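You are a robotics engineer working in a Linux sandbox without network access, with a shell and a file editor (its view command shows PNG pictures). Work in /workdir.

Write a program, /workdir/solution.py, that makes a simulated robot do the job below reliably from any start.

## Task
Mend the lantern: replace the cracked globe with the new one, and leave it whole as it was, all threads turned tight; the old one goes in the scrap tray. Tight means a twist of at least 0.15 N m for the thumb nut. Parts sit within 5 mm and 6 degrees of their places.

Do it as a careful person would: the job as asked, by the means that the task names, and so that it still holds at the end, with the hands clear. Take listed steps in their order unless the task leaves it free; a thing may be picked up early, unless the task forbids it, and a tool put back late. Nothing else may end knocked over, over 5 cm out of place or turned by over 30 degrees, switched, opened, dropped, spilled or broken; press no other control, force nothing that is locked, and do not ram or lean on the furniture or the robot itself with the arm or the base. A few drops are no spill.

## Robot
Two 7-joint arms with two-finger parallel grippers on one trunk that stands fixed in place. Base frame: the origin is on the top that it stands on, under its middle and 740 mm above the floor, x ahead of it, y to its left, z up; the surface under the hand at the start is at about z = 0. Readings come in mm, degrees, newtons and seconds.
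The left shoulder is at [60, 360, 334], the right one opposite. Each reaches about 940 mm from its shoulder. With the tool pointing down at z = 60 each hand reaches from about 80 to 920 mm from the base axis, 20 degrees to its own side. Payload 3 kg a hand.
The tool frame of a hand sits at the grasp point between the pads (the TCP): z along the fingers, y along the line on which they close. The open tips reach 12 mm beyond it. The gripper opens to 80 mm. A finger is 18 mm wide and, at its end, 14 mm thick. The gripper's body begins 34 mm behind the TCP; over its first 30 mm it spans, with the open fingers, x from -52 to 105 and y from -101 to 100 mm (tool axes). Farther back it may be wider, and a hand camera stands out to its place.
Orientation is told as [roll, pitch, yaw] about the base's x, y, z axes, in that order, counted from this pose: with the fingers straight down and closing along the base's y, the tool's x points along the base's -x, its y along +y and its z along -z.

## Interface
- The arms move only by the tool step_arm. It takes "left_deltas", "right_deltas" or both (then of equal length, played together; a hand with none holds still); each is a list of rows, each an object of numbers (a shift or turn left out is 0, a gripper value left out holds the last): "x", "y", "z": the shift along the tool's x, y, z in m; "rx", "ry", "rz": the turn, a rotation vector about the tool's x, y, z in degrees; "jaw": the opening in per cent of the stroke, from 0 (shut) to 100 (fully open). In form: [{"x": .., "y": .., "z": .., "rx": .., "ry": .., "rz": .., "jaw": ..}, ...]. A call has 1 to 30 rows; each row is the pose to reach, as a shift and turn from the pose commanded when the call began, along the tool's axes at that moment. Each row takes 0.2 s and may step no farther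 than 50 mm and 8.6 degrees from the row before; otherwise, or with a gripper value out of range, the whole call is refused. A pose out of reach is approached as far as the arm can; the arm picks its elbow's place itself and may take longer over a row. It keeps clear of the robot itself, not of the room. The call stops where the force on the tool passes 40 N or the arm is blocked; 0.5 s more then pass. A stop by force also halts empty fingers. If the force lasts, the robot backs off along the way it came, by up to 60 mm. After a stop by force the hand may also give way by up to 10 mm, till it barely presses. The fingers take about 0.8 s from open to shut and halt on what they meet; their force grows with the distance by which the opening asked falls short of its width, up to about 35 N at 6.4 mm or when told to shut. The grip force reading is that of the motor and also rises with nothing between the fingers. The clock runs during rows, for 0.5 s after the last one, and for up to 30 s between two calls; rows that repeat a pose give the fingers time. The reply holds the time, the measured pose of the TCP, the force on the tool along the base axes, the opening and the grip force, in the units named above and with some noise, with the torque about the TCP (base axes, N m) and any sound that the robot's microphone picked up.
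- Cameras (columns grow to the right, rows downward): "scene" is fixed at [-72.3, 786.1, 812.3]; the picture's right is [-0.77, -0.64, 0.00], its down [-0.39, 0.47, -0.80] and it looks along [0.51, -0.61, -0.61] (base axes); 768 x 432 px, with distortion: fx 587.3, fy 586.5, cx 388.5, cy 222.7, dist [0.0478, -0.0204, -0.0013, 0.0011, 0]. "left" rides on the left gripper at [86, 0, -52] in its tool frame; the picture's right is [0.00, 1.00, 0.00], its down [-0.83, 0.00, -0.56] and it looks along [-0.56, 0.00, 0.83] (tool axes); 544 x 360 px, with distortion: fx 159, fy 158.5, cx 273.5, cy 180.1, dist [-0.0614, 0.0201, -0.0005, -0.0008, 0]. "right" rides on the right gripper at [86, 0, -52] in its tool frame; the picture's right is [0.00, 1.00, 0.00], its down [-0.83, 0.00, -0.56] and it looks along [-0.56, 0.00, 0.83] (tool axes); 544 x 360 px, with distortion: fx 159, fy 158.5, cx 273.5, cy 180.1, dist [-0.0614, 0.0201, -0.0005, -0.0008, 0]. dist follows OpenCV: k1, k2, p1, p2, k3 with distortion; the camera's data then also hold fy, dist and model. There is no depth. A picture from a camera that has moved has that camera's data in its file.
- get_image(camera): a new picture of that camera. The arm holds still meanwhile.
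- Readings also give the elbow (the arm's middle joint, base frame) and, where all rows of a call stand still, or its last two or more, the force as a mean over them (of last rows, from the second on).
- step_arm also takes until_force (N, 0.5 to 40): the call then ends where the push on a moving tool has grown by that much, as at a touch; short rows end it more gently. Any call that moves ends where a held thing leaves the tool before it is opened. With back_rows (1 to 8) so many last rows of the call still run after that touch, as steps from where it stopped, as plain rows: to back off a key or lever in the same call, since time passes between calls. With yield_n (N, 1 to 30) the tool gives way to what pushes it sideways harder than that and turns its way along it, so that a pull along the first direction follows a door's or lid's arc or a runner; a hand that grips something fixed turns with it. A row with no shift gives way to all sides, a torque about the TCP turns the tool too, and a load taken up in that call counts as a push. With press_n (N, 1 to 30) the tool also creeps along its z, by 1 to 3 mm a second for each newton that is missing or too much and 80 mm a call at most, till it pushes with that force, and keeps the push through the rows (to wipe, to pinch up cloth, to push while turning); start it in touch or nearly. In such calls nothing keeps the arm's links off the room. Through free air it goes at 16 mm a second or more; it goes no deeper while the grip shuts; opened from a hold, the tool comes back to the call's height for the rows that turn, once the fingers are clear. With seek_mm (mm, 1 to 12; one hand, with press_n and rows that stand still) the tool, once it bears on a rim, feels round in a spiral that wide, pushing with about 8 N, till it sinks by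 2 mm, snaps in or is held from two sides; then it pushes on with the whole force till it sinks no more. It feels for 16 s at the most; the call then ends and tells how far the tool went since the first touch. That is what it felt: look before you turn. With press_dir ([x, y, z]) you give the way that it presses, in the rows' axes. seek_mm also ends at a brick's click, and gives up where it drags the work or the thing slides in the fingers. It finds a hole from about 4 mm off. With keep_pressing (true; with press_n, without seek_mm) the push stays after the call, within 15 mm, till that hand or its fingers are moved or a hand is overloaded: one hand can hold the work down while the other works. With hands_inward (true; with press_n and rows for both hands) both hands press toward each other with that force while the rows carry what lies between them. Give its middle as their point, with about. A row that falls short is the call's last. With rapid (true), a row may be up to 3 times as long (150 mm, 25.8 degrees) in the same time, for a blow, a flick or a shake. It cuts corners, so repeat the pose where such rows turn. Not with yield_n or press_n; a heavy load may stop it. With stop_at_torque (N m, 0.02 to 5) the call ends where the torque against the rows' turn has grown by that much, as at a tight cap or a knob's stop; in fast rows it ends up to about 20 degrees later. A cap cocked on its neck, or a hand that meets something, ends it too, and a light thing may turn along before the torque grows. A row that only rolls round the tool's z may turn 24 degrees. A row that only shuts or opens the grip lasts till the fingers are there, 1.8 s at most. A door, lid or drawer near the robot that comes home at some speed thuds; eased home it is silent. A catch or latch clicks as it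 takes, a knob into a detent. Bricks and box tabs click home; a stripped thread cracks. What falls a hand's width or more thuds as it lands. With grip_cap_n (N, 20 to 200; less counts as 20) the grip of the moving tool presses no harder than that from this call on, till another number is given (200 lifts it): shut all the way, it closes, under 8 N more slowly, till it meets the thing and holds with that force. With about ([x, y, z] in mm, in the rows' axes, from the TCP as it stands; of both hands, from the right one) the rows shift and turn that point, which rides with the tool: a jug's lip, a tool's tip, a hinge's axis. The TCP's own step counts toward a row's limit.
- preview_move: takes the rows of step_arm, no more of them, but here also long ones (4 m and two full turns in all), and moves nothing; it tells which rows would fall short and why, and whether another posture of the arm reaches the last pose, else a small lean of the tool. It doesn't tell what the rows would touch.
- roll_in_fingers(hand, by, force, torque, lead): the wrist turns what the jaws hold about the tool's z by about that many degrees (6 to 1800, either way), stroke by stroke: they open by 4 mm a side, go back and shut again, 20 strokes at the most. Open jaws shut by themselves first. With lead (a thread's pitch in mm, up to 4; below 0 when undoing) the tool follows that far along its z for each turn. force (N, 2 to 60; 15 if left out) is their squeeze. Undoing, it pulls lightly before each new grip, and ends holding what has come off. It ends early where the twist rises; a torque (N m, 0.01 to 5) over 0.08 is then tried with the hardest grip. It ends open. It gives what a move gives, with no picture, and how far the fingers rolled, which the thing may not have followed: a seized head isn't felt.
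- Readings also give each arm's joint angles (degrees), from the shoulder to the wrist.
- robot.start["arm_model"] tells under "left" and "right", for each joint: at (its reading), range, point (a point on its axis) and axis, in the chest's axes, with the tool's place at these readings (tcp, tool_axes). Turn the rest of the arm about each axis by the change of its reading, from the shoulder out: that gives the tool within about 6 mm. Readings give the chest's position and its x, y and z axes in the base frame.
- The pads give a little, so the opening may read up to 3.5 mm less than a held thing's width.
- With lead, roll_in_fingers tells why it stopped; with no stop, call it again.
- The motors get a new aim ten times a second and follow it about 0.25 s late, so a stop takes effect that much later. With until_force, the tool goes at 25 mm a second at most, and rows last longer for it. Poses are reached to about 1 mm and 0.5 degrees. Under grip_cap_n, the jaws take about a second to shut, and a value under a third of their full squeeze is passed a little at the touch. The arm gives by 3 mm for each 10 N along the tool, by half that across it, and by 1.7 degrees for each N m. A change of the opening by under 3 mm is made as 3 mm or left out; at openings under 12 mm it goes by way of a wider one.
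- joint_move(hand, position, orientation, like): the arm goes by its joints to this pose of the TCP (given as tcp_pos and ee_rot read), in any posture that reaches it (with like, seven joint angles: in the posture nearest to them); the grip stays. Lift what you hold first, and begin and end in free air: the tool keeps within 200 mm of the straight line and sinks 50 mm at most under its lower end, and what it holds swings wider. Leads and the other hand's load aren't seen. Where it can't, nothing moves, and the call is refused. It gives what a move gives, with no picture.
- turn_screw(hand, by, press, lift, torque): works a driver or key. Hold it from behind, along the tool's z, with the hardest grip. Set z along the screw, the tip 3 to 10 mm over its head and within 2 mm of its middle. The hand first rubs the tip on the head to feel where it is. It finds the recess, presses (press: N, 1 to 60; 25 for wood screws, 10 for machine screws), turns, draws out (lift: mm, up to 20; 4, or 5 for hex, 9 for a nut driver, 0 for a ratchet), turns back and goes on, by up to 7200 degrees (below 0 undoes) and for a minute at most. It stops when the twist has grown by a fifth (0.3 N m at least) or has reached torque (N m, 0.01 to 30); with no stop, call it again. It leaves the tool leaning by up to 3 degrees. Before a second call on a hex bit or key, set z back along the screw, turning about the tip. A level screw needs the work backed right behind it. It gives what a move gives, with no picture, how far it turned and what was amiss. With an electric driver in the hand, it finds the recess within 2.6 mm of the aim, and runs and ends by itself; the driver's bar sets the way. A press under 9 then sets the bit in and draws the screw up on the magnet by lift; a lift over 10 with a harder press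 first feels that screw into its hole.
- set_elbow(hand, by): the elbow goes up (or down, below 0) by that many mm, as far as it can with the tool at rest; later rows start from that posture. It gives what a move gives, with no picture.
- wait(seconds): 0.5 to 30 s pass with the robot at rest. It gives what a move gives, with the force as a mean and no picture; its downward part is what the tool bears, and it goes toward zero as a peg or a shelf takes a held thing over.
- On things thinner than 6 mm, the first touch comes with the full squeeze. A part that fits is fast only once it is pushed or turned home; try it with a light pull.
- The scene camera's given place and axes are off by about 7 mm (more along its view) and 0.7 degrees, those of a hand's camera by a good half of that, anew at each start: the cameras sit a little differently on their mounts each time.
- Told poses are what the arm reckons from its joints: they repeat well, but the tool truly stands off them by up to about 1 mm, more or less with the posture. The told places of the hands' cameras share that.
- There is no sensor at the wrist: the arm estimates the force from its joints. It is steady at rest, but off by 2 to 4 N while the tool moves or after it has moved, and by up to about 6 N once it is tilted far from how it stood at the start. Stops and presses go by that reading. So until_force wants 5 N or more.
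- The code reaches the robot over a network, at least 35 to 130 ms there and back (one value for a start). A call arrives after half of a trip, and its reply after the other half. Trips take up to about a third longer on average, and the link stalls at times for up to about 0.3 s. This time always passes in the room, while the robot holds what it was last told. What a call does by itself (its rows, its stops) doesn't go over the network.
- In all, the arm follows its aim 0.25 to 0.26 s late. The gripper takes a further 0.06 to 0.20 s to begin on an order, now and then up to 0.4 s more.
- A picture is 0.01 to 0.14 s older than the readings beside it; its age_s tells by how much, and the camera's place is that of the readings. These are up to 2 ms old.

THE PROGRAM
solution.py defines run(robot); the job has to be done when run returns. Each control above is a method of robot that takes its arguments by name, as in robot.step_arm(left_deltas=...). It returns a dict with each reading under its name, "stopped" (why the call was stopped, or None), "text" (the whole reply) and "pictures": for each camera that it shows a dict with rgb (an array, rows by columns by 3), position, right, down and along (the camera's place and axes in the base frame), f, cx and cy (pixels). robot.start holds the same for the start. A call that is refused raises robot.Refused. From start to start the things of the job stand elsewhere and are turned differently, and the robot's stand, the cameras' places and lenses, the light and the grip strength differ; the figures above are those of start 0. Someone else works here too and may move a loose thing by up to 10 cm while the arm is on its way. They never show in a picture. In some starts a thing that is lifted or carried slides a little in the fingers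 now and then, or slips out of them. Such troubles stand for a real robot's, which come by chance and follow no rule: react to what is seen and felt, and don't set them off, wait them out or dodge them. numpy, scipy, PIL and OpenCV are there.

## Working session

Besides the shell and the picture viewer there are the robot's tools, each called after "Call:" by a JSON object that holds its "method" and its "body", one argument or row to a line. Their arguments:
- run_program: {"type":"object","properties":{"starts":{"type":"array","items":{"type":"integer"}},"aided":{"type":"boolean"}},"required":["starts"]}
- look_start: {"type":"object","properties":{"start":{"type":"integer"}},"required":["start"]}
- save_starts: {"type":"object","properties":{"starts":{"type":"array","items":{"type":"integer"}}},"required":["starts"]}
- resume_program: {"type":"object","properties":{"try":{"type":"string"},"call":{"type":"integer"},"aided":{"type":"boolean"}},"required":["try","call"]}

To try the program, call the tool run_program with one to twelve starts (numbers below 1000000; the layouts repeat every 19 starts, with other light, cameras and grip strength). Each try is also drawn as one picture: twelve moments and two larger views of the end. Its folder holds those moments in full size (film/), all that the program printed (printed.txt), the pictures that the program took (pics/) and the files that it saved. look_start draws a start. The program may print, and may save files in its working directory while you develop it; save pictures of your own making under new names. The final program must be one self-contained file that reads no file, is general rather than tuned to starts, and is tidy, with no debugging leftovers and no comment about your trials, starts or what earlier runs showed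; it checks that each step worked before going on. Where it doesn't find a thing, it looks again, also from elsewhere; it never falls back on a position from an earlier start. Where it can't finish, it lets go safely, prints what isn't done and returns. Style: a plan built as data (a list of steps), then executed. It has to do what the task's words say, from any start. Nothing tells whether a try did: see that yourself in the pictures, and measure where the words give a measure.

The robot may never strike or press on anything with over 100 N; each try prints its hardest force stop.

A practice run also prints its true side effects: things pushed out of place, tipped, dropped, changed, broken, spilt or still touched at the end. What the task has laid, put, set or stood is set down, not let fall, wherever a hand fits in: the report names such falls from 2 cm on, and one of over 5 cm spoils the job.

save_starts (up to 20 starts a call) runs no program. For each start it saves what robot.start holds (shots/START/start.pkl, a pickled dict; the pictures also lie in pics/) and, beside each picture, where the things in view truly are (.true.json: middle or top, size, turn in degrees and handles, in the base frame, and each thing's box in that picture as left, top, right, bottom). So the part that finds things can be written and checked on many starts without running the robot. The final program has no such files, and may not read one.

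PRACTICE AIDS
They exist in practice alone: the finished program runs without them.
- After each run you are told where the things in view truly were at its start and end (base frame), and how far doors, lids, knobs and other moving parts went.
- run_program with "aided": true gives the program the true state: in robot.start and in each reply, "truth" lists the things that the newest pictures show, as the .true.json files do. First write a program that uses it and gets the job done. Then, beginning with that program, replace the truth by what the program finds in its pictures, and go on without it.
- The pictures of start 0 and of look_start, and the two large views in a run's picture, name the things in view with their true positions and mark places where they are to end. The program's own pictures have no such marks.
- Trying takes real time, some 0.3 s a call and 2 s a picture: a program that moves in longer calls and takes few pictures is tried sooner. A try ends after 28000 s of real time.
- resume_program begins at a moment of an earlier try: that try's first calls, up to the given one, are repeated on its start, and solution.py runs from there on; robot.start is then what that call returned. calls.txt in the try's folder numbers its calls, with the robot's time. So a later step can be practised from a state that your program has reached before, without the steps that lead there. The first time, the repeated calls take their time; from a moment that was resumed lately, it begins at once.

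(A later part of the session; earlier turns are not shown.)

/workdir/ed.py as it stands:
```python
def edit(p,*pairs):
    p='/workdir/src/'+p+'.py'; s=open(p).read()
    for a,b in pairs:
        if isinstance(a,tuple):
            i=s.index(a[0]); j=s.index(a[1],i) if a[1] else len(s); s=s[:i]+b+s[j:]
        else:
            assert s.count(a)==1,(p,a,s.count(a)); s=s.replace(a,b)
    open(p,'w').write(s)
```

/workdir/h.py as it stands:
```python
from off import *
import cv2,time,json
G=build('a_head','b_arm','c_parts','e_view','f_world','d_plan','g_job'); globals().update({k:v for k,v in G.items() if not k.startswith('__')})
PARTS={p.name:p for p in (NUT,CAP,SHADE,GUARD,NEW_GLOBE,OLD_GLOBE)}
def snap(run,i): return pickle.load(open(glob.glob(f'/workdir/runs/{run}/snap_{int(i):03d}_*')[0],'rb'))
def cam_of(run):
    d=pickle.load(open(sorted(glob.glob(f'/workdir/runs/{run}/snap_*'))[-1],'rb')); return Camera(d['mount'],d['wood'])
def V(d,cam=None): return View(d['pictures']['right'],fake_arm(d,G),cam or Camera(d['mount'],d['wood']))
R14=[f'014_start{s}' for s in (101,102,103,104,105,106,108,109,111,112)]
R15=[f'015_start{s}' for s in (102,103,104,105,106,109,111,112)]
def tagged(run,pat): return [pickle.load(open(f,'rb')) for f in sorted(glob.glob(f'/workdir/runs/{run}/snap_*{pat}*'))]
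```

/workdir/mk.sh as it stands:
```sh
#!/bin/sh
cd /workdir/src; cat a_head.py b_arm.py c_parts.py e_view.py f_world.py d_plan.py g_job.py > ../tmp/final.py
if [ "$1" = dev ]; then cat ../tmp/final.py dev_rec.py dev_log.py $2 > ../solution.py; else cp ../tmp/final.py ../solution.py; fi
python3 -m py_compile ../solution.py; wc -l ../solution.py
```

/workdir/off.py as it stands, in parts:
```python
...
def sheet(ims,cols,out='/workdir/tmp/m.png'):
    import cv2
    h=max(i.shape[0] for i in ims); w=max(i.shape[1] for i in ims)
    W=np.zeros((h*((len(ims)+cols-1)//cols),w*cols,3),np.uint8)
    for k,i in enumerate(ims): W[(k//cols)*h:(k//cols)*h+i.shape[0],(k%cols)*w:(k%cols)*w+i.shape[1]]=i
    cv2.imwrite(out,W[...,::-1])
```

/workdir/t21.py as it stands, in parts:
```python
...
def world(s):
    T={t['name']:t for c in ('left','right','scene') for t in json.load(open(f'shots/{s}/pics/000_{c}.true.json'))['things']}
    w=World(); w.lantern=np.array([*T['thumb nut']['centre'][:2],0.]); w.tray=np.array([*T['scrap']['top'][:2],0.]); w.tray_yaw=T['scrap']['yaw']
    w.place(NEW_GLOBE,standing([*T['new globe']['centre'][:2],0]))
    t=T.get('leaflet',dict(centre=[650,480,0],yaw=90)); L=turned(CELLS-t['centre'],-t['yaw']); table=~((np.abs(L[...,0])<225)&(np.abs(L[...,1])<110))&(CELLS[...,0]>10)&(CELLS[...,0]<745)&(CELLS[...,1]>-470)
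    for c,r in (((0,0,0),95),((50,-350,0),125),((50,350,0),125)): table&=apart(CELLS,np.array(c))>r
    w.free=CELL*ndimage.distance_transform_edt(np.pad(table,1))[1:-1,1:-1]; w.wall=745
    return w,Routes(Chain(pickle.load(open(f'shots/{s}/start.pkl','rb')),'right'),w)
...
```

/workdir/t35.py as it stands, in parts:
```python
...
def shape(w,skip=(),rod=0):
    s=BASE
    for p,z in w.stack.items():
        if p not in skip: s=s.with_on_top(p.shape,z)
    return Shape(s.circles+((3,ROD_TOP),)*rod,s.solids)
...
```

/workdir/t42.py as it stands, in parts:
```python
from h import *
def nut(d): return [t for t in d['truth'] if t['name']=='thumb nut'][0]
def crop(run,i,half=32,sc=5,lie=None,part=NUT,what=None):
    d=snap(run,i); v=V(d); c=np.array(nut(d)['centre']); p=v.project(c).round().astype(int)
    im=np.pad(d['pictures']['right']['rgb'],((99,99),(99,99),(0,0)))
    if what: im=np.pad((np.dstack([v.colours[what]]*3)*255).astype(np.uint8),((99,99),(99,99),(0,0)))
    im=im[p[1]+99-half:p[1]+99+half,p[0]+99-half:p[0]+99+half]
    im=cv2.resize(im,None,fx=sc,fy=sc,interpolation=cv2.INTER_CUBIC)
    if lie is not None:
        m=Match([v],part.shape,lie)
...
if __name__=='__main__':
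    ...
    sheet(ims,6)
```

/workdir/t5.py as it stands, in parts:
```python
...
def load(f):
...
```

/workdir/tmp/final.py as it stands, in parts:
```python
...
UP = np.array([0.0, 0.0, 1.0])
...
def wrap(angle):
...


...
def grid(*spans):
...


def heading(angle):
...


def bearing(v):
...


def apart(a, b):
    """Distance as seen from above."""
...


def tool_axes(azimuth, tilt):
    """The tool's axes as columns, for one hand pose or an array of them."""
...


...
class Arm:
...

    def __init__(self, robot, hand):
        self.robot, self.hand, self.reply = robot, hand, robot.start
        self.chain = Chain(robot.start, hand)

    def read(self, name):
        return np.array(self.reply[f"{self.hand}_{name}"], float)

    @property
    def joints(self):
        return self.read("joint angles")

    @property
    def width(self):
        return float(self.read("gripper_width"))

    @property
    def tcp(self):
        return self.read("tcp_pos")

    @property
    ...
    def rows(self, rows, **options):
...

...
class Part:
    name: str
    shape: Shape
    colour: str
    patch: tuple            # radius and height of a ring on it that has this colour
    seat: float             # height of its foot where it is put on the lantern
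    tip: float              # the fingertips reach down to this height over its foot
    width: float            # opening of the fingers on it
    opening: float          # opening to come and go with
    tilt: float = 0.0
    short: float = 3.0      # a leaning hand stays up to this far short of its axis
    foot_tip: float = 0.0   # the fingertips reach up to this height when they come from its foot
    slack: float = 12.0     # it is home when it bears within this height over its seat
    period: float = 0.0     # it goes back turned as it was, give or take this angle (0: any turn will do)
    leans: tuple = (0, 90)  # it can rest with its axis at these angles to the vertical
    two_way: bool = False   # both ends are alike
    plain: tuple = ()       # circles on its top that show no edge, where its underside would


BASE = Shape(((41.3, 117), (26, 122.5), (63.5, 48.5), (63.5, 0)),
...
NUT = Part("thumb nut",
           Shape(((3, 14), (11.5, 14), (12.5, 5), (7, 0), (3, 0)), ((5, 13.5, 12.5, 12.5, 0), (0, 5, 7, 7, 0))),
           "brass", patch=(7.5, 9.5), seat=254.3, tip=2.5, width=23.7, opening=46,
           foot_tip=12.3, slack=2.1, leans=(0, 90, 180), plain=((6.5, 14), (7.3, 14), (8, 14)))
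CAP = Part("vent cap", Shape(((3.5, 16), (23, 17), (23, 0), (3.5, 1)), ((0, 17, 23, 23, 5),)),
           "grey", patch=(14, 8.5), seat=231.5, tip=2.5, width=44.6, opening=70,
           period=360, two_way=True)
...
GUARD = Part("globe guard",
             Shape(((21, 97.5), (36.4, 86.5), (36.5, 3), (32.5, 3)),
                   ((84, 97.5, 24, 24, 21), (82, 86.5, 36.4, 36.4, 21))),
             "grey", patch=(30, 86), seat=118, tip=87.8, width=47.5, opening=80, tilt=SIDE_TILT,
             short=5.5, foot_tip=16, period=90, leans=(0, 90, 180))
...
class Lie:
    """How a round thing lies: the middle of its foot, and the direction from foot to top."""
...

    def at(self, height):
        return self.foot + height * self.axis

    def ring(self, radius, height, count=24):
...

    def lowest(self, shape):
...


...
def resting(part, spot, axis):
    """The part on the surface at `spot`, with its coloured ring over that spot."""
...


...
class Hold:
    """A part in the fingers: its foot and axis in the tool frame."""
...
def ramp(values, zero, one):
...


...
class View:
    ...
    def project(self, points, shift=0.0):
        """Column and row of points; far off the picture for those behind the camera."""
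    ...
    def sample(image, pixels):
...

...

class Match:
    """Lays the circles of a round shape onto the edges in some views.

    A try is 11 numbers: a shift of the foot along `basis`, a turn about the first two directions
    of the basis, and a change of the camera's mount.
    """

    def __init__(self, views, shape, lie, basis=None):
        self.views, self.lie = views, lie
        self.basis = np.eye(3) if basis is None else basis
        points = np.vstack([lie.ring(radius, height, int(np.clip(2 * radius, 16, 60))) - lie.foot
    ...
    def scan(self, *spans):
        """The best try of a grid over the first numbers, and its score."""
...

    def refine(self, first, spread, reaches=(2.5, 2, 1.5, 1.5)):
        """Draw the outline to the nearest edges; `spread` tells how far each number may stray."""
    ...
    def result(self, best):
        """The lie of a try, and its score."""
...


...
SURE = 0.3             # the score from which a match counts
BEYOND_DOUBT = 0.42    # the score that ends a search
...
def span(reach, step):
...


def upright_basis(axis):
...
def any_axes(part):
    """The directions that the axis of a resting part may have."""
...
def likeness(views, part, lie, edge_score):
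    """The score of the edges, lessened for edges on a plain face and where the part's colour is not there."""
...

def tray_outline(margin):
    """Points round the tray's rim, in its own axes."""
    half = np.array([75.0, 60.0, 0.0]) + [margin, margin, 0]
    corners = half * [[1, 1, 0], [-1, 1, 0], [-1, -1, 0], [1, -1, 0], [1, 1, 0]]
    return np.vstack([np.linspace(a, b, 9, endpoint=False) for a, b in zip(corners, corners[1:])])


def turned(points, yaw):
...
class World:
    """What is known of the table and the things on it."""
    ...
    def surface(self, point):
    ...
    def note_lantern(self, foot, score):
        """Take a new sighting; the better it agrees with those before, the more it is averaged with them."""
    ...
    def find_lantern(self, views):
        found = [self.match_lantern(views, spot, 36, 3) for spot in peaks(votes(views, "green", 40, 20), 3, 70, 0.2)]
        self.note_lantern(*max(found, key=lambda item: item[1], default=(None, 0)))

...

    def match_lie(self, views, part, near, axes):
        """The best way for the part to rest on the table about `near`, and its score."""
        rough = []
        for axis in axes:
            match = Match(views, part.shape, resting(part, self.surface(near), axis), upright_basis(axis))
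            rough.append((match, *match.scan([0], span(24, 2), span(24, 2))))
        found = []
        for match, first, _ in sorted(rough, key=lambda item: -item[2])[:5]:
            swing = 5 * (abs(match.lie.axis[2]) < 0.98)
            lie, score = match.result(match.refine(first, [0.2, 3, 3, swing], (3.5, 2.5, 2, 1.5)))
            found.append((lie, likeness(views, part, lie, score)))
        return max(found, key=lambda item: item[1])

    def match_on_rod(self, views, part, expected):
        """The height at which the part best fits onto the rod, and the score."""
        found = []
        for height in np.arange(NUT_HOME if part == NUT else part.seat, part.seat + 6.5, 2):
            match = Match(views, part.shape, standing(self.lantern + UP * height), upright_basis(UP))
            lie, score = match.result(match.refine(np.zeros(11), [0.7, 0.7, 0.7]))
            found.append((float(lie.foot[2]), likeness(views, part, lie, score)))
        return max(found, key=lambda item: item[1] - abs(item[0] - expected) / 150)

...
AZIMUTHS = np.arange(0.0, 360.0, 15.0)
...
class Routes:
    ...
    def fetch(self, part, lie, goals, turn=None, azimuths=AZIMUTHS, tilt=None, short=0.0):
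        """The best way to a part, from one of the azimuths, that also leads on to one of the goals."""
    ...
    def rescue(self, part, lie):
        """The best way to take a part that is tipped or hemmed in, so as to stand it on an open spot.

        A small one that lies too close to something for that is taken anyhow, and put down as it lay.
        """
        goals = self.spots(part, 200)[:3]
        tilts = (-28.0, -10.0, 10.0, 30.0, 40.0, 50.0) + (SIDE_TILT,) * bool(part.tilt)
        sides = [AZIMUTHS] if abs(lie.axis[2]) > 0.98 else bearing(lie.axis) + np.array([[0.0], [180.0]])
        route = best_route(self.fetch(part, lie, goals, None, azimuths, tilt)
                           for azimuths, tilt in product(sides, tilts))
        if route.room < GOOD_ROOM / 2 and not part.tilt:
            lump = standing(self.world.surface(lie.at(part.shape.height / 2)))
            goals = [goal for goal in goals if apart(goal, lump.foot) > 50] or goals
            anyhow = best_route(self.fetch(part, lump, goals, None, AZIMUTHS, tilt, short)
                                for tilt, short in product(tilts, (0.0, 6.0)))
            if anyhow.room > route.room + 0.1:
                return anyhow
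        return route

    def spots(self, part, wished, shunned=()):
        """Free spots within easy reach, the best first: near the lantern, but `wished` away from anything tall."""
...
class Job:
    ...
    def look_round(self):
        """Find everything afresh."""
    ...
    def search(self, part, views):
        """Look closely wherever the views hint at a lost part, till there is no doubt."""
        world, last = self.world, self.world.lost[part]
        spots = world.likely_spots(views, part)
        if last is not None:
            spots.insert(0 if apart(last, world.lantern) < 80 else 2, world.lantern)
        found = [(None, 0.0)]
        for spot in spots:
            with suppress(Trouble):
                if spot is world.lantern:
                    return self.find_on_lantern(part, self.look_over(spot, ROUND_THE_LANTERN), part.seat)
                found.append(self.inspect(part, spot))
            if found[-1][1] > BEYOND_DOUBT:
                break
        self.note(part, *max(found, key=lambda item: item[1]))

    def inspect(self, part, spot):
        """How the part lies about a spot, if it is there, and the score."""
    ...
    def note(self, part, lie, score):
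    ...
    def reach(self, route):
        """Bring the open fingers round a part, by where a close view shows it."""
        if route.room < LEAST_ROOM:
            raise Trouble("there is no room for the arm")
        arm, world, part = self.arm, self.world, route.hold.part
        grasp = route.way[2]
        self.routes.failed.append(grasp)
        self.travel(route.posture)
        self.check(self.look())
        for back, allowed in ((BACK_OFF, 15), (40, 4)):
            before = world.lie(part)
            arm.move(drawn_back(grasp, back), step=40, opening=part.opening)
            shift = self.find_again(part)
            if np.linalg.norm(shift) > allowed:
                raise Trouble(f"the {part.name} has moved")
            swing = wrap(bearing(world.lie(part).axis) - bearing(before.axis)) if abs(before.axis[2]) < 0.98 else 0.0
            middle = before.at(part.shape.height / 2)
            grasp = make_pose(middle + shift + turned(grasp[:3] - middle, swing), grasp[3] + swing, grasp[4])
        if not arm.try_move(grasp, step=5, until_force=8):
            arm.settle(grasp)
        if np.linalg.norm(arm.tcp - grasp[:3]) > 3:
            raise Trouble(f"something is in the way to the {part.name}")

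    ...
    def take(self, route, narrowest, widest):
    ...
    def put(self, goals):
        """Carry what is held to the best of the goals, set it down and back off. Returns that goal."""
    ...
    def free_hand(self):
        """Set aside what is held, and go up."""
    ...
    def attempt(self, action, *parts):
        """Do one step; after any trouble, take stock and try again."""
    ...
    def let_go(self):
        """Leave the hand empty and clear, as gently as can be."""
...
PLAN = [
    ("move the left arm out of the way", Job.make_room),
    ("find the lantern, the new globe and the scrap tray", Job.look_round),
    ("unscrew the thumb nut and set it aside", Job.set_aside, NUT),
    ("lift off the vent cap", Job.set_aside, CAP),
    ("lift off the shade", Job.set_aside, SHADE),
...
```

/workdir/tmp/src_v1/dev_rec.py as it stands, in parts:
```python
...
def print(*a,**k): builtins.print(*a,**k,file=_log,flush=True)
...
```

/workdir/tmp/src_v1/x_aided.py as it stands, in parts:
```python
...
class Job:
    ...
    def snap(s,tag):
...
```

```bash
cd /workdir && cat > tmp/e.py <<'EOF'
import sys; sys.path.insert(0,'/workdir')
from ed import edit
edit('c_parts',
 ("""    plain: tuple = ()       # circles on its top that show no edge, where its underside would
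""","""    plain: tuple = ()       # circles on its top that show no edge, where its underside would
    outline: tuple = ()     # circles that span its silhouette, if its colour sets that off well
"""),
 ("""leans=(0, 90, 180), plain=((6.5, 14), (7.3, 14), (8, 14)))""","""leans=(0, 90, 180), plain=((6.5, 14), (7.3, 14), (8, 14)),
           outline=((11.5, 14), (12.5, 13), (12.5, 5), (7, 0)))"""),
 ("""    def at(self, height):""","""    @property
    def on_side(self):
        return abs(self.axis[2]) < 0.98

    def at(self, height):"""),
)
edit('e_view',
 ("""

class Match:""","""
    def contrast(self, colour, bodies):
        \"\"\"How much more of the colour lies just inside than outside the outlines of bodies (n by points by 3).

        Gives that for each side of each outline, and how far the side is in sight.
        \"\"\"
        pixels, ways = self.project(bodies), np.array([heading(angle)[:2] for angle in range(0, 360, 15)])
        outermost = np.take_along_axis(pixels, (pixels @ ways.T).argmax(1)[..., None], 1)
        offsets = np.arange(-2.5, 3)
        across = outermost[:, :, None] + offsets[:, None] * ways[:, None]
        return self.sample(self.colours[colour], across) @ -np.sign(offsets) / 3, self.sample(self.open, across).min(-1)


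class Match:"""),
)
edit('f_world',
 ('''def tray_outline(margin):''','''def outline_scores(views, part, lie, shifts):
    """How well the part's silhouette fits the views, for each shift of its lie."""
    bodies = np.vstack([lie.ring(*circle) for circle in part.outline]) + shifts[:, None]
    contrast, seen = np.concatenate([view.contrast(part.colour, bodies) for view in views], -1)
    return (contrast * seen).sum(1) / (seen.sum(1) + 2)


def fit_outline(views, part, lie):
    """Shift and swing a part that lies on its side till its silhouette fits. Returns the lie and its score."""
    for reach, step, swings in ((24, 3, [0]), (3, 1, [0, -6, 6]), (1, 0.5, [0, -3, 3])):
        shifts, found = grid(span(reach, step), span(reach, step), [0]).reshape(-1, 3), []
        for swing in swings:
            axis = turned(lie.axis, swing)
            swung = Lie(lie.at(part.patch[1]) - part.patch[1] * axis, axis)
            scores = outline_scores(views, part, swung, shifts) - abs(swing) / 400
            found.append((Lie(swung.foot + shifts[scores.argmax()], axis), scores.max()))
        lie, score = best_of(found)
    return lie, score - 0.27


def best_of(found):
    return max(found, key=lambda item: item[1], default=(None, 0.0))


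def tray_outline(margin):'''),
 (("    def match_lie(self","    def match_on_rod"),'''    def match_lie(self, views, part, near, axes):
        """The best way for the part to rest on the table about `near`, and its score."""
        rough, found = [], []
        for axis in axes:
            lie = resting(part, self.surface(near), axis)
            if part.outline and lie.on_side:
                found.append(fit_outline(views, part, lie))
            else:
                match = Match(views, part.shape, lie, upright_basis(axis))
                rough.append((match, *match.scan([0], span(24, 2), span(24, 2))))
        for match, first, _ in sorted(rough, key=lambda item: -item[2])[:5]:
            lie, score = match.result(match.refine(first, [0.2, 3, 3, 5 * match.lie.on_side], (3.5, 2.5, 2, 1.5)))
            if part.outline:
                score *= 0.5 + 0.5 * ramp(outline_scores(views, part, lie, np.zeros((1, 3)))[0], 0.35, 0.6)
            found.append((lie, likeness(views, part, lie, score)))
        return best_of(found)

'''),
 ("self.note_lantern(*max(found, key=lambda item: item[1], default=(None, 0)))","self.note_lantern(*best_of(found))"),
)
edit('d_plan',("sides = [AZIMUTHS] if abs(lie.axis[2]) > 0.98 else bearing(lie.axis) + np.array([[0.0], [180.0]])","sides = bearing(lie.axis) + np.array([[0.0], [180.0]]) if lie.on_side else [AZIMUTHS]"))
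edit('g_job',(" if abs(before.axis[2]) < 0.98 else 0.0"," * before.on_side"),
 ("        found = [(None, 0.0)]\n","        found = []\n"),
 ("            if found[-1][1] > BEYOND_DOUBT:","            if best_of(found)[1] > BEYOND_DOUBT:"),
 ("self.note(part, *max(found, key=lambda item: item[1]))","self.note(part, *best_of(found))"))
EOF
python3 tmp/e.py && cat > t48.py <<'EOF'
from t42 import *
w=World(); w.tray=np.array([-999.,0,0]); w.tray_yaw=0; n=int(sys.argv[1]); part=PARTS[sys.argv[2]]; rows={}
for g in pickle.load(open('tmp/groups.pkl','rb')):
    if g['part']!=part.name or len(g['idx'])!=n: continue
    views=[V(snap(g['run'],i)) for i in g['idx']]; t=round(g['tilt']/90)*90 if apart(g['c'],g['near'])<30 else 'none'
    A=any_axes(part)
    if n==1 and t!='none': A=[UP] if t==0 else [-UP] if t==180 else [heading(g['yaw']+90),heading(g['yaw']-90)]
    if n==1:
        lie,sc=w.match_lie(views,part,g['near'],A); rows.setdefault(t,[]).append((sc,apart(lie.at(part.shape.height/2),g['c']),g['run'],g['idx'][0])); continue
    res=[w.match_lie(views,part,g['near'],a) for a in ([UP],[-UP],[a for a in A if abs(a[2])<.5])]; lie,sc=best_of(res)
    ok=t=='none' and sc<SURE or abs(lie.lean-(t if t!='none' else -99))<5 and sc>SURE
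    rows.setdefault(t,[]).append((sc,apart(lie.at(part.shape.height/2),g['c']),g['run'],g['idx'][-1],sc-sorted(r[1] for r in res)[1]))
    if not ok: print('BAD',g['run'],g['idx'],t,[round(r[1],2) for r in res])
for t,r in rows.items():
    print(t,len(r),'score',np.percentile([x[0] for x in r],[0,10,50,100]),'err',np.percentile([x[1] for x in r],[50,90,100]),'margin',np.percentile([x[-1] for x in r],[0,10,50]) if n==3 else '')
    print('   lowest',[(round(x[0],2),x[2],x[3]) for x in sorted(r)[:3]],'worst',[(round(x[1],1),x[2],x[3]) for x in sorted(r,key=lambda x:-x[1])[:3]])
EOF
(timeout 560 python3 t48.py 3 'thumb nut' > tmp/o1.txt 2>&1 & timeout 560 python3 t48.py 1 'thumb nut' > tmp/o2.txt 2>&1; wait); cat tmp/o1.txt tmp/o2.txt
```

```text
0 18 score [0.58 0.59 0.63 0.69] err [1.29 1.96 2.17] margin [0.1  0.11 0.17]
   lowest [(np.float64(0.58), '021_start201', 168), (np.float64(0.59), '021_start201', 30), (np.float64(0.59), '021_start201', 135)] worst [(np.float64(2.2), '021_start202', 98), (np.float64(2.1), '021_start202', 218), (np.float64(1.9), '021_start201', 168)]
180 6 score [0.64 0.65 0.66 0.68] err [1.19 1.51 1.53] margin [0.31 0.31 0.37]
   lowest [(np.float64(0.64), '021_start204', 117), (np.float64(0.65), '021_start202', 66), (np.float64(0.65), '021_start204', 132)] worst [(np.float64(1.5), '021_start202', 66), (np.float64(1.5), '021_start204', 132), (np.float64(1.3), '021_start204', 117)]
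90 32 score [0.38 0.46 0.51 0.55] err [1.17 1.38 1.79] margin [0.17 0.29 0.33]
   lowest [(np.float64(0.38), '021_start201', 229), (np.float64(0.43), '021_start201', 124), (np.float64(0.44), '021_start204', 91)] worst [(np.float64(1.8), '021_start202', 74), (np.float64(1.7), '021_start202', 32), (np.float64(1.5), '021_start204', 190)]
none 1 score [0.05 0.05 0.05 0.05] err [614.69 614.69 614.69] margin [0.02 0.02 0.02]
   lowest [(np.float64(0.05), '021_start202', 87)] worst [(np.float64(614.7), '021_start202', 87)]
0 83 score [0.33 0.51 0.57 0.63] err [1.49 1.95 2.48] margin 
   lowest [(np.float64(0.33), '021_start201', 32), (np.float64(0.46), '014_start111', 132), (np.float64(0.47), '016_start6', 28)] worst [(np.float64(2.5), '021_start202', 101), (np.float64(2.5), '021_start202', 221), (np.float64(2.4), '021_start202', 100)]
90 62 score [0.31 0.35 0.42 0.54] err [1.21 3.97 5.39] margin 
   lowest [(np.float64(0.31), '021_start204', 128), (np.float64(0.32), '021_start201', 130), (np.float64(0.34), '021_start201', 26)] worst [(np.float64(5.4), '021_start201', 130), (np.float64(5.3), '021_start205', 40), (np.float64(4.9), '021_start204', 197)]
180 14 score [0.55 0.56 0.59 0.62] err [1.37 1.71 1.85] margin 
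   lowest [(np.float64(0.55), '016_start4', 26), (np.float64(0.55), '021_start204', 121), (np.float64(0.56), '021_start204', 120)] worst [(np.float64(1.8), '016_start4', 33), (np.float64(1.7), '021_start202', 69), (np.float64(1.7), '021_start204', 174)]
none 3 score [0.02 0.03 0.08 0.43] err [27.56 74.87 86.7 ] margin 
   lowest [(np.float64(0.02), '021_start202', 58), (np.float64(0.08), '016_start4', 95), (np.float64(0.43), '021_start205', 63)] worst [(np.float64(86.7), '021_start202', 58), (np.float64(27.6), '016_start4', 95), (np.float64(3.6), '021_start205', 63)]
```

```bash
cd /workdir && for s in 201 204; do echo == $s; grep -E 'TUMBLE|RESCUE|trouble|carry|GAVE|hold off|left the tool|stopped' runs/021_start$s/log.txt | cut -c1-130 | uniq | head -60; done; grep -n 'stops so far' runs/021_start205/log.txt | head -1 | cut -c1-400; grep -B6 -m1 'stops so far' runs/021_start205/log.txt | cut -c1-200
```

```text
== 201
      [43] t=236.2 roll_in_fingers p=[492.8, 178.5, 273.5] F=[-1.5, 2.1, -0.5] M=[-0.28, -0.02, -0.17] w=24.1 ['fingers rolled: -3
   [44] carry to [555.   5.   0.] room 1.00 az 85->-5 tilt 1->0 level 0
TUMBLE 0
   [64] carry to [365. -35.   0.] room 1.00 az 135->345 tilt 51->-29 level 50
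   [67|20] hold off [ 0.1 -0.3  1.4] tilt 79
   [91] carry to [365. -35.   0.] room 1.00 az 166->376 tilt 50->-29 level 140
   [94|27] hold off [ 1.  -0.4 -0.5] tilt 11
   [118] carry to [365. -35.   0.] room 1.00 az 165->345 tilt 50->-29 level 50
   [121|34] hold off [0.5 0.1 0.7] tilt 79
  trouble: the thumb nut has moved
   [163] carry to [365. -35.   0.] room 1.00 az 167->347 tilt 50->-29 level 140
   [166|49] hold off [ 0.5 -0.5 -1.8] tilt 11
   [190] carry to [365. -35.   0.] room 1.00 az 165->345 tilt 50->-29 level 50
   [193|56] hold off [0.5 0.1 1.2] tilt 79
  trouble: the thumb nut has moved
RESCUE 0
  trouble: the thumb nut is not in sight
   [330] carry to [365. -35.   0.] room 1.00 az -13->-73 tilt 10->10 level -80
   [332|111] hold off [ 1.8 -5.  -1.4] tilt 90
  trouble: the thumb nut is not in sight
   [390] carry to [365. -35.   0.] room 1.00 az -74->-74 tilt -28->52 level 62
   [392|132] hold off [ 0.5 -0.1  1.1] tilt 11
   [416] carry to [510.  -5.   0.] room 1.00 az -45->-45 tilt 0->0 level 0
TUMBLE 1
   [435] carry to [365. -35.   0.] room 1.00 az 165->345 tilt 50->-29 level 50
   [438|144] hold off [ 0.2 -0.4  1.1] tilt 79
   [462] carry to [600. -35.   0.] room 0.71 az 166->346 tilt 50->-29 level 140
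   [465|151] hold off [-0.2 -0.6 -0.3] tilt 11
   [489] carry to [365. -35.   0.] room 1.00 az 105->345 tilt 50->-29 level 50
   [492|158] hold off [ 0.5 -0.3  0.3] tilt 79
   [513] carry to [365. -35.   0.] room 1.00 az 165->375 tilt 50->-29 level 140
   [516|165] hold off [ 0.7 -0.1 -0.5] tilt 11
RESCUE 1
   [542] carry to [510.  -5.   0.] room 1.00 az -45->-45 tilt -0->0 level 0
TUMBLE 2
   [561] carry to [365. -35.   0.] room 1.00 az 165->345 tilt 50->-29 level 50
   [564|178] hold off [-0.3  0.3  0.6] tilt 79
  trouble: the thumb nut has moved
   [606] carry to [365. -35.   0.] room 1.00 az 165->375 tilt 50->-29 level 140
   [609|193] hold off [ 1.2  0.5 -1.5] tilt 11
   [630] carry to [365. -35.   0.] room 1.00 az 165->345 tilt 50->-29 level 50
   [633|200] hold off [-0.5 -0.4  0.4] tilt 79
  trouble: the thumb nut has moved
   [675] carry to [365. -35.   0.] room 1.00 az 164->374 tilt 50->-29 level 140
   [678|215] hold off [ 0.8 -0.1 -0.9] tilt 11
   [702] carry to [365. -35.   0.] room 1.00 az 165->345 tilt 50->-29 level 50
      [704] t=1513.4 step_arm p=[380.1, -39.1, 57.1] F=[-1.8, 1.9, -2.1] M=[-0.29, 0.01, 0.03] w=0.0 ['stopped in row 12 (right ha
  trouble: it slipped out of the fingers
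RESCUE 2
  trouble: the thumb nut is not in sight
  trouble: something is in the way to the thumb nut
GAVE UP
== 204
      [40] t=246.8 roll_in_fingers p=[285.5, 169.0, 274.1] F=[-0.1, -0.2, -1.6] M=[0.1, 0.02, -0.06] w=24.4 ['fingers rolled: -570
   [41] carry to [460. 110.   0.] room 0.93 az 110->50 tilt -0->0 level 0
TUMBLE 0
   [61] carry to [500. 110.   0.] room 0.62 az 165->195 tilt 50->-29 level 50
   [63|20] hold off [-0.5  0.3 -0. ] tilt 79
      [64] t=288.7 step_arm p=[484.3, 105.3, 35.2] F=[-1.7, 0.3, -0.1] M=[-0.05, -0.3, -0.13] w=0.0 ['stopped in row 5 (right hand
  trouble: it slipped out of the fingers
   [94] carry to [500. 110.   0.] room 1.00 az 150->330 tilt 50->-29 level 50
   [97|32] hold off [ 0.7 -0.3 -0.8] tilt 79
  trouble: there is no room for the arm
RESCUE 0
  trouble: the thumb nut is not in sight
   [179] carry to [605.  75.   0.] room 1.00 az 135->315 tilt 50->-31 level -130
   [182|64] hold off [-4.1  4.4  1.7] tilt 18
   [206] carry to [460. 110.   0.] room 0.98 az -165->15 tilt -0->0 level 0
      [207] t=562.9 step_arm p=[576.2, 82.6, 53.9] F=[-1.1, 1.3, 1.3] M=[-0.13, -0.23, -0.15] w=0.0 ['stopped in row 8 (right hand
  trouble: it slipped out of the fingers
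   [243] carry to [305. -15.   0.] room 0.81 az 180->300 tilt 0->0 level 0
TUMBLE 1
   [262] carry to [255. -65.   0.] room 0.38 az 105->315 tilt 50->-29 level 50
   [265|88] hold off [ 0.9 -0.1  0.6] tilt 79
RESCUE 1
   [291] carry to [605.  75.   0.] room 1.00 az -165->-45 tilt 40->-31 level -140
   [294|96] hold off [-4.5  5.5  2.2] tilt 90
   [318] carry to [500. 110.   0.] room 1.00 az -135->15 tilt -10->-10 level -100
   [320|103] hold off [ 0.7 -0.1 -0.1] tilt 90
   [344] carry to [500. 110.   0.] room 0.93 az -164->-224 tilt -28->52 level 62
      [345] t=826.7 step_arm p=[485.1, 109.4, 96.6] F=[-1.0, 0.4, -1.0] M=[-0.12, 0.05, -0.03] w=0.0 ['stopped in row 7 (right han
  trouble: it slipped out of the fingers
   [377] carry to [605.  75.   0.] room 1.00 az 135->315 tilt 50->-31 level -130
   [380|122] hold off [ 0.6 -0.2 -0.8] tilt 99
   [404] carry to [500. 110.   0.] room 0.94 az -44->-224 tilt -28->52 level 62
   [407|129] hold off [ 0.3  0.  -2.2] tilt 170
   [431] carry to [605.  75.   0.] room 1.00 az 135->315 tilt 50->-31 level -130
   [434|136] hold off [-0.9  0.7 -1.6] tilt 99
   [458] carry to [500. 110.   0.] room 0.98 az -43->-223 tilt -28->52 level 62
   [461|143] hold off [ 0.7 -0.3 -3.1] tilt 169
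   [481] carry to [605.  75.   0.] room 1.00 az 135->315 tilt 50->-31 level -130
   [484|150] hold off [ 0.3  0.4 -1.3] tilt 99
  trouble: the thumb nut is not in sight
   [537] carry to [500. 110.   0.] room 0.92 az -45->-225 tilt -28->52 level 62
   [540|169] hold off [ 0.3 -0.2 -3.4] tilt 170
   [564] carry to [605.  75.   0.] room 1.00 az 135->315 tilt 50->-31 level -130
   [567|176] hold off [-1.   0.2 -0.9] tilt 99
  trouble: the thumb nut is not in sight
   [628] carry to [500. 110.   0.] room 0.93 az -45->-225 tilt -28->52 level 62
   [631|198] hold off [-0.2  0.  -2.3] tilt 169
   [655] carry to [605.  75.   0.] room 1.00 az 135->315 tilt 50->-31 level -130
   [658|205] hold off [-1.1  1.4 -1.2] tilt 98
   [682] carry to [500. 110.   0.] room 0.90 az -45->-225 tilt -28->52 level 62
   [685|212] hold off [ 0.3 -0.1 -2.6] tilt 170
   [709] carry to [605.  75.   0.] room 1.00 az 135->315 tilt 50->-31 level -130
   [712|219] hold off [-0.3 -0.3 -0.5] tilt 98
   [736] carry to [500. 110.   0.] room 0.94 az -44->-224 tilt -28->52 level 62
   [739|226] hold off [ 0.1  0.2 -2.2] tilt 170
   [763] carry to [605.  75.   0.] room 1.00 az 135->315 tilt 50->-31 level -130
   [766|233] hold off [-0.   0.2 -0.7] tilt 99
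  trouble: the thumb nut does not stand
GAVE UP
14:      [48] t=256.7 step_arm p=[500.3, 60.0, 12.7] F=[0.1, 1.7, 0.8] M=[-0.2, 0.02, -0.03] w=23.8 ['stops so far: 1, the hardest at 40 N', 'stopped in row 11 (right hand): the force on the tool passed its limit at 40 N (the readings are from after the stop); the command']
   [33|13] rod thumb nut [232.7 177.3] h 248.2 score 0.53 true c=[231.0, 177.0, 255.0] tilt 0 yaw -174.0
   [35|14] rod thumb nut [232.7 177.3] h 248.3 score 0.57 true c=[231.0, 177.0, 255.0] tilt 0 yaw -174.0
      [41] t=128.9 roll_in_fingers p=[231.4, 176.6, 263.8] F=[-0.5, 0.1, -0.5] M=[-0.18, 0.07, -0.07] w=38.0 ['fingers rolled: -850.0', 'strokes: 6']
      [42] t=202.6 roll_in_fingers p=[231.6, 177.1, 266.2] F=[-0.9, 0.5, 1.5] M=[-0.15, -0.01, -0.06] w=38.0 ['fingers rolled: -900.0', 'strokes: 6']
      [43] t=247.3 roll_in_fingers p=[231.4, 177.1, 272.6] F=[-0.1, 0.4, 1.0] M=[0.03, 0.04, -0.02] w=23.8 ['fingers rolled: -570.0', 'strokes: 4', 'stopped: it has come off its thread and is still he
   [44] carry to [500.  60.   0.] room 1.00 az 115->55 tilt -1->0 level 0
      [48] t=256.7 step_arm p=[500.3, 60.0, 12.7] F=[0.1, 1.7, 0.8] M=[-0.2, 0.02, -0.03] w=23.8 ['stops so far: 1, the hardest at 40 N', 'stopped in row 11 (right hand): the force on the tool passed 
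```

```bash
cd /workdir && cat > t49.py <<'EOF'
from t42 import *
w=World(); w.tray=np.array([-999.,0,0]); w.tray_yaw=0; last=None; rows=[]; ims=[]
for g in pickle.load(open('tmp/groups.pkl','rb')):
    if g['part']!='thumb nut' or g['tilt']!=90 or apart(g['c'],g['near'])>30: continue
    views=[V(snap(g['run'],i)) for i in g['idx']]
    if len(views)==3: last=(g,w.match_lie(views,NUT,g['near'],[heading(g['yaw']+90),heading(g['yaw']-90)])[0]); continue
    if last[0]['run']!=g['run'] or apart(last[0]['c'],g['c'])>2 or abs(wrap(last[0]['yaw']-g['yaw']))>5: continue
    l0=last[1]; lie,sc=w.match_lie(views,NUT,l0.at(9.5),[l0.axis]); d=lie.at(7)-l0.at(7)
    rows.append((np.linalg.norm(d),d@l0.axis,sc,wrap(bearing(lie.axis)-bearing(l0.axis)),apart(lie.at(7),g['c'])))
    if np.linalg.norm(d)>2 or sc<0.36: print(g['run'],g['idx'],np.array(rows[-1])); ims.append(crop(g['run'],g['idx'][0],30,4,lie))
print(len(rows),np.percentile(np.abs(rows),[0,50,90,100],axis=0)); sheet(ims,6)
EOF
timeout 560 python3 t49.py
```

```text
Traceback (most recent call last):
  File "/workdir/t49.py", line 7, in <module>
    if last[0]['run']!=g['run'] or apart(last[0]['c'],g['c'])>2 or abs(wrap(last[0]['yaw']-g['yaw']))>5: continue
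       ~~~~^^^
TypeError: 'NoneType' object is not subscriptable
```

View /workdir/tmp/m.png

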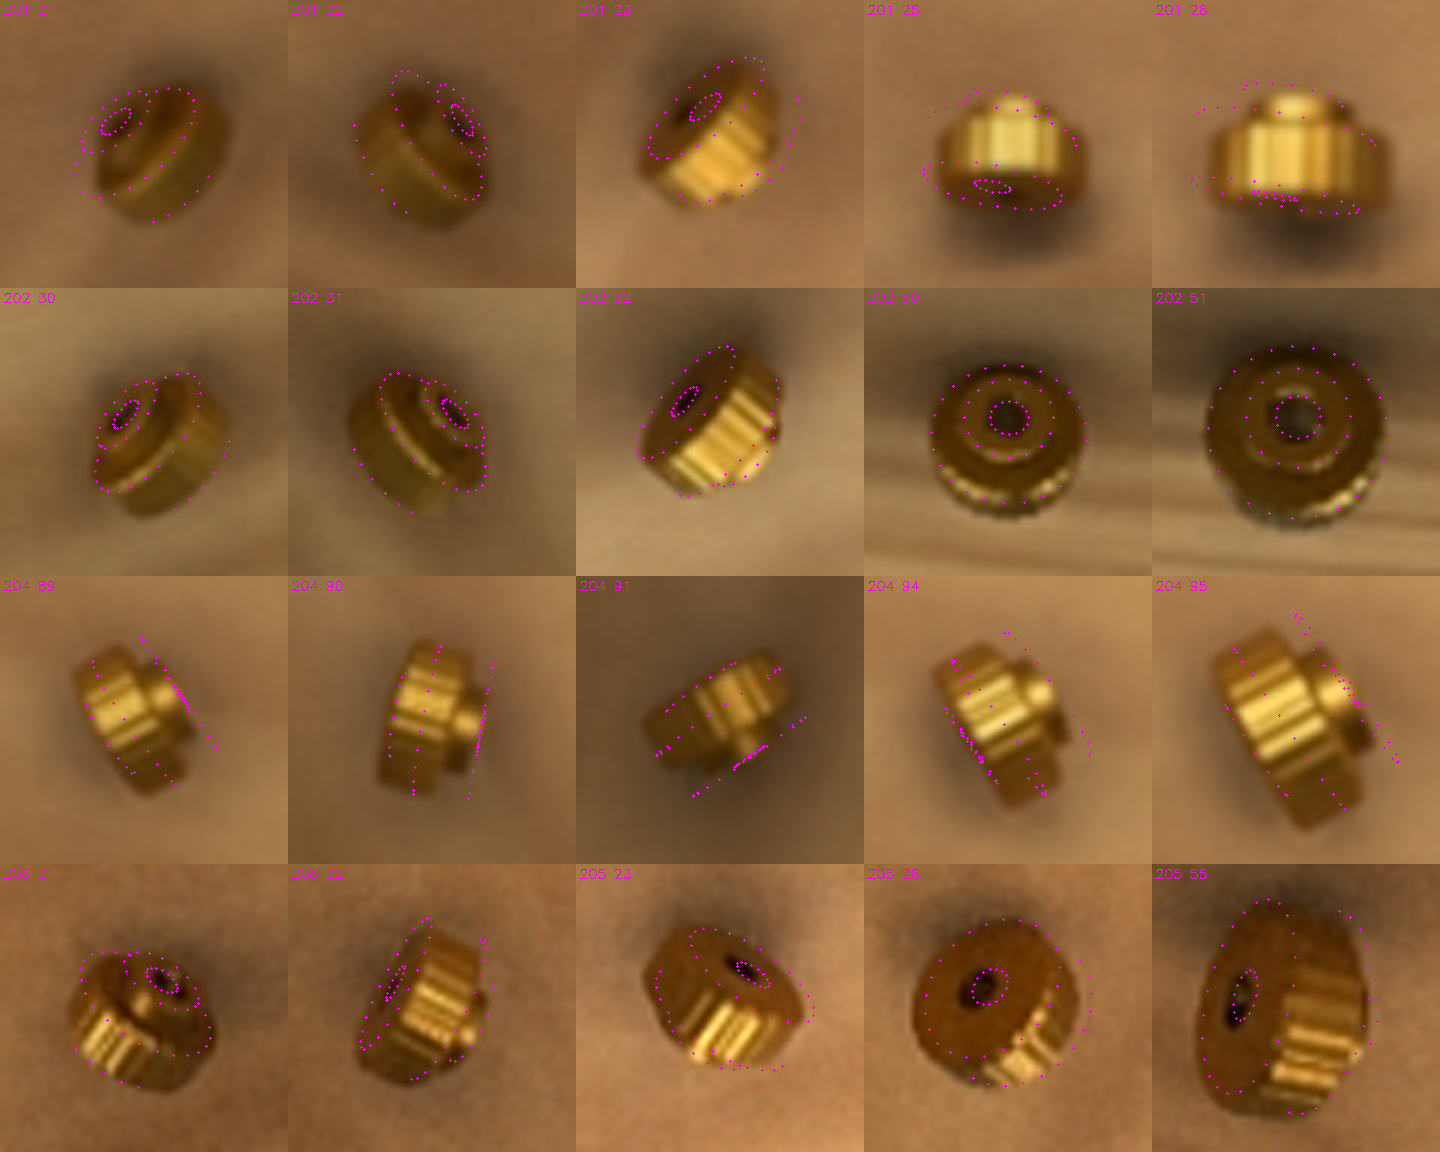

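```bash
cd /workdir && sed -i "s/    if last\[0\]\['run'\]/    if last is None or last[0]['run']/" t49.py && timeout 560 python3 t49.py
```

```text
021_start201 [25] [ 0.48 -0.48  0.36 -3.    0.66]
021_start201 [26] [ 0.5  -0.13  0.33  0.    1.1 ]
021_start201 [40] [0.   0.   0.36 0.   1.1 ]
021_start201 [47] [ 0.71 -0.35  0.35  0.    0.68]
021_start201 [48] [0.5  0.13 0.36 0.   1.14]
021_start201 [130] [0.71 0.62 0.32 0.   1.87]
021_start201 [149] [ 0.13  0.    0.36 -3.    0.67]
021_start201 [184] [ 0.5  -0.12  0.35  0.    0.58]
021_start201 [191] [0.   0.   0.35 0.   0.7 ]
021_start204 [128] [ 1.8  -1.77  0.32  0.    1.3 ]
021_start204 [142] [ 0.5  -0.36  0.35  0.    0.74]
021_start204 [168] [ 0.71 -0.    0.33  0.    0.33]
58 [[0.   0.   0.32 0.   0.33]
 [0.5  0.36 0.42 0.   1.01]
 [1.09 1.05 0.52 3.   1.79]
 [1.8  1.77 0.54 6.   2.47]]
```

```bash
cd /workdir && python3 - <<'EOF'
import sys; sys.path.insert(0,'/workdir')
from ed import edit
edit('f_world',("    return lie, score - 0.27\n","    return lie, 0.8 * score - 0.1\n"),
 ('"""Shift and swing a part that lies on its side till its silhouette fits. Returns the lie and its score."""','"""The lie of a part on its side at which its silhouette fits best, and a score on the scale of `likeness`."""'))
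EOF
cat > src/x_flip.py <<'EOF'

_landing=Hold.__dict__['landing']
def _forced(self):
    t=-29. if self.part is not GUARD else -22.
    lie=self.lie(np.zeros(3),tool_axes(0,t)); return (35.,t,-lie.lowest(self.part.shape)+lie.foot[2])
def _tumble(job,part,n):
    w,R=job.world,job.routes
    for _ in range(n):
        lie=w.lie(part)
        if lie.lean>170: return
        Hold.landing=property(_forced)
        try:
            goals=R.spots(part,200)[:2]
            r=R.fetch(part,lie,goals,None,AZIMUTHS if lie.lean<10 else np.array([bearing(lie.axis)]),part.tilt or 50.)
            if r.room<0.1: print('   cannot tumble'); return
            job.take(r,8,part.opening-3); g=job.put([r.goal])
        finally: Hold.landing=_landing
        job.note(part,*job.inspect(part,g))
def _exp(robot):
    global TRIES
    job=Job(robot)
    for title,*step in PLAN[:6]:
        TRIES=4; print(title)
        if not job.attempt(*step): print('GAVE UP'); return
        for n in {NUT:(2,),CAP:(1,),GUARD:(2,)}.get(step[-1],()):
            TRIES=1; print('TUMBLE',step[-1].name); ok=job.attempt(_tumble,step[-1],n); TRIES=4
            if not ok: job.attempt(lambda j:(j.free_hand(),j.look_round()))
            print('RESCUE')
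            if not job.attempt(*step): print('GAVE UP',title); job.let_go(); job.world.lost.pop(step[-1],None)
    print('mended')
_run=_exp
EOF
./mk.sh dev x_flip.py
```

```text
1649 ../solution.py
```

Call:
{"method": "run_program", "body": {
  "starts": [201,202,204,205,206,207],
  "aided": true
}}

```text
start 201: the program ran to its end; ended at 896 s after 404 calls; force stops 0; side effects: none; picture: runs/022_start201/film.png
truly, at the start (base frame, mm): gas lantern base middle [492.0, 179.0, 129.0], turned -101.0 degrees; new globe middle [148.0, -8.0, 41.0], turned -54.0 degrees; globe guard middle [492.0, 179.0, 167.0], turned -101.0 degrees; lantern shade middle [492.0, 179.0, 220.0], turned -101.0 degrees; vent cap middle [492.0, 179.0, 240.0], turned -101.0 degrees; thumb nut middle [492.0, 179.0, 255.0], turned -101.0 degrees; cracked globe middle [492.0, 179.0, 159.0], turned -101.0 degrees; scrap top [487.0, -212.0, 4.0], turned -62.0 degrees
truly, at the end (base frame, mm): gas lantern base middle [492.0, 179.0, 129.0], turned -101.0 degrees; new globe middle [148.0, -8.0, 41.0], turned -54.0 degrees; globe guard middle [284.0, 212.0, 49.0], turned -135.0 degrees; lantern shade middle [390.0, 25.0, 12.0], turned -135.0 degrees; vent cap middle [510.0, -3.0, 9.0], turned -2.0 degrees; thumb nut middle [314.0, 131.0, 7.0], turned -149.0 degrees; cracked globe middle [492.0, 179.0, 159.0], turned -101.0 degrees; scrap top [487.0, -212.0, 4.0], turned -62.0 degrees; scrap tray middle [487.0, -212.0, 15.0], turned -62.0 degrees
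5 troubles 4 slips ['mended']

start 202: the program ran to its end; ended at 1051 s after 451 calls; force stops 0; side effects: none; picture: runs/022_start202/film.png
truly, at the start (base frame, mm): gas lantern base middle [220.0, 215.0, 129.0], turned -124.0 degrees; new globe middle [358.0, -23.0, 41.0], turned 155.0 degrees; globe guard middle [220.0, 215.0, 167.0], turned -124.0 degrees; lantern shade middle [220.0, 215.0, 220.0], turned -124.0 degrees; vent cap middle [220.0, 215.0, 240.0], turned -124.0 degrees; thumb nut middle [220.0, 215.0, 255.0], turned -124.0 degrees; cracked globe middle [220.0, 215.0, 159.0], turned -124.0 degrees; scrap top [198.0, -78.0, 4.0], turned -72.0 degrees
truly, at the end (base frame, mm): 
2 troubles 0 slips ['mended']

start 204: the program ran to its end; ended at 1103 s after 505 calls; force stops 1, the hardest at 40 N; side effects: none; picture: runs/022_start204/film.png
truly, at the start (base frame, mm): gas lantern base middle [286.0, 169.0, 129.0], turned -89.0 degrees; new globe middle [457.0, -72.0, 41.0], turned -90.0 degrees; globe guard middle [286.0, 169.0, 167.0], turned -89.0 degrees; lantern shade middle [286.0, 169.0, 220.0], turned -89.0 degrees; vent cap middle [286.0, 169.0, 240.0], turned -89.0 degrees; thumb nut middle [286.0, 169.0, 255.0], turned -89.0 degrees; cracked globe middle [286.0, 169.0, 159.0], turned -89.0 degrees; scrap top [474.0, -221.0, 4.0], turned -70.0 degrees; leaflet middle [624.0, 534.0, 133.0], turned -89.0 degrees
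truly, at the end (base frame, mm): 
5 troubles 4 slips ['mended']

start 205: the program ran to its end; ended at 895 s after 397 calls; force stops 0; side effects: none; picture: runs/022_start205/film.png
truly, at the start (base frame, mm): gas lantern base middle [231.0, 177.0, 129.0], turned -174.0 degrees; new globe middle [358.0, 4.0, 41.0], turned 37.0 degrees; globe guard middle [231.0, 177.0, 167.0], turned -174.0 degrees; lantern shade middle [231.0, 177.0, 220.0], turned -174.0 degrees; vent cap middle [231.0, 177.0, 240.0], turned -174.0 degrees; thumb nut middle [231.0, 177.0, 255.0], turned -174.0 degrees; cracked globe middle [231.0, 177.0, 159.0], turned -174.0 degrees; scrap top [386.0, -185.0, 4.0], turned -117.0 degrees; leaflet middle [615.0, 417.0, 133.0], turned -90.0 degrees
truly, at the end (base frame, mm): gas lantern base middle [231.0, 177.0, 129.0], turned -174.0 degrees; new globe middle [358.0, 4.0, 41.0], turned 37.0 degrees; globe guard middle [600.0, 25.0, 49.0], turned 0.0 degrees; lantern shade middle [564.0, -120.0, 12.0], turned 127.0 degrees; vent cap middle [510.0, -14.0, 9.0], turned 87.0 degrees; thumb nut middle [500.0, 61.0, 7.0], turned -136.0 degrees; cracked globe middle [232.0, 177.0, 159.0], turned -174.0 degrees; scrap top [386.0, -185.0, 4.0], turned -117.0 degrees; scrap tray middle [386.0, -185.0, 15.0], turned -117.0 degrees; leaflet middle [615.0, 417.0, 133.0], turned -90.0 degrees
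2 troubles 0 slips ['mended']

start 206: the program ran to its end; ended at 826 s after 361 calls; force stops 0; side effects: none; picture: runs/022_start206/film.png
truly, at the start (base frame, mm): gas lantern base middle [493.0, 17.0, 129.0], turned -173.0 degrees; new globe middle [282.0, 74.0, 41.0], turned -107.0 degrees; globe guard middle [493.0, 17.0, 167.0], turned -173.0 degrees; lantern shade middle [493.0, 17.0, 220.0], turned -173.0 degrees; vent cap middle [493.0, 17.0, 240.0], turned -173.0 degrees; thumb nut middle [493.0, 17.0, 255.0], turned -173.0 degrees; cracked globe middle [493.0, 17.0, 159.0], turned -173.0 degrees; scrap top [272.0, -155.0, 4.0], turned -96.0 degrees; leaflet middle [580.0, 362.0, 133.0], turned -77.0 degrees
truly, at the end (base frame, mm): 
1 troubles 0 slips ['mended']

start 207: the program ran to its end; ended at 860 s after 379 calls; force stops 0; side effects: none; picture: runs/022_start207/film.png
truly, at the start (base frame, mm): gas lantern base middle [206.0, 127.0, 129.0], turned -67.0 degrees; new globe middle [365.0, 150.0, 41.0], turned 117.0 degrees; globe guard middle [206.0, 127.0, 167.0], turned -67.0 degrees; lantern shade middle [206.0, 127.0, 220.0], turned -67.0 degrees; vent cap middle [206.0, 127.0, 240.0], turned -67.0 degrees; thumb nut middle [206.0, 127.0, 255.0], turned -67.0 degrees; cracked globe middle [206.0, 127.0, 159.0], turned -67.0 degrees; scrap top [236.0, -120.0, 4.0], turned -120.0 degrees; leaflet middle [559.0, 375.0, 133.0], turned -86.0 degrees
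truly, at the end (base frame, mm): gas lantern base middle [206.0, 127.0, 129.0], turned -67.0 degrees; new globe middle [365.0, 150.0, 41.0], turned 117.0 degrees; globe guard middle [519.0, -13.0, 49.0], turned 105.0 degrees; lantern shade middle [424.0, -109.0, 12.0], turned -97.0 degrees; vent cap middle [419.0, 11.0, 9.0], turned 17.0 degrees; thumb nut middle [340.0, -1.0, 7.0], turned -85.0 degrees; cracked globe middle [206.0, 127.0, 159.0], turned -67.0 degrees; scrap top [236.0, -120.0, 4.0], turned -120.0 degrees; scrap tray middle [236.0, -120.0, 15.0], turned -120.0 degrees
2 troubles 0 slips ['mended']
```

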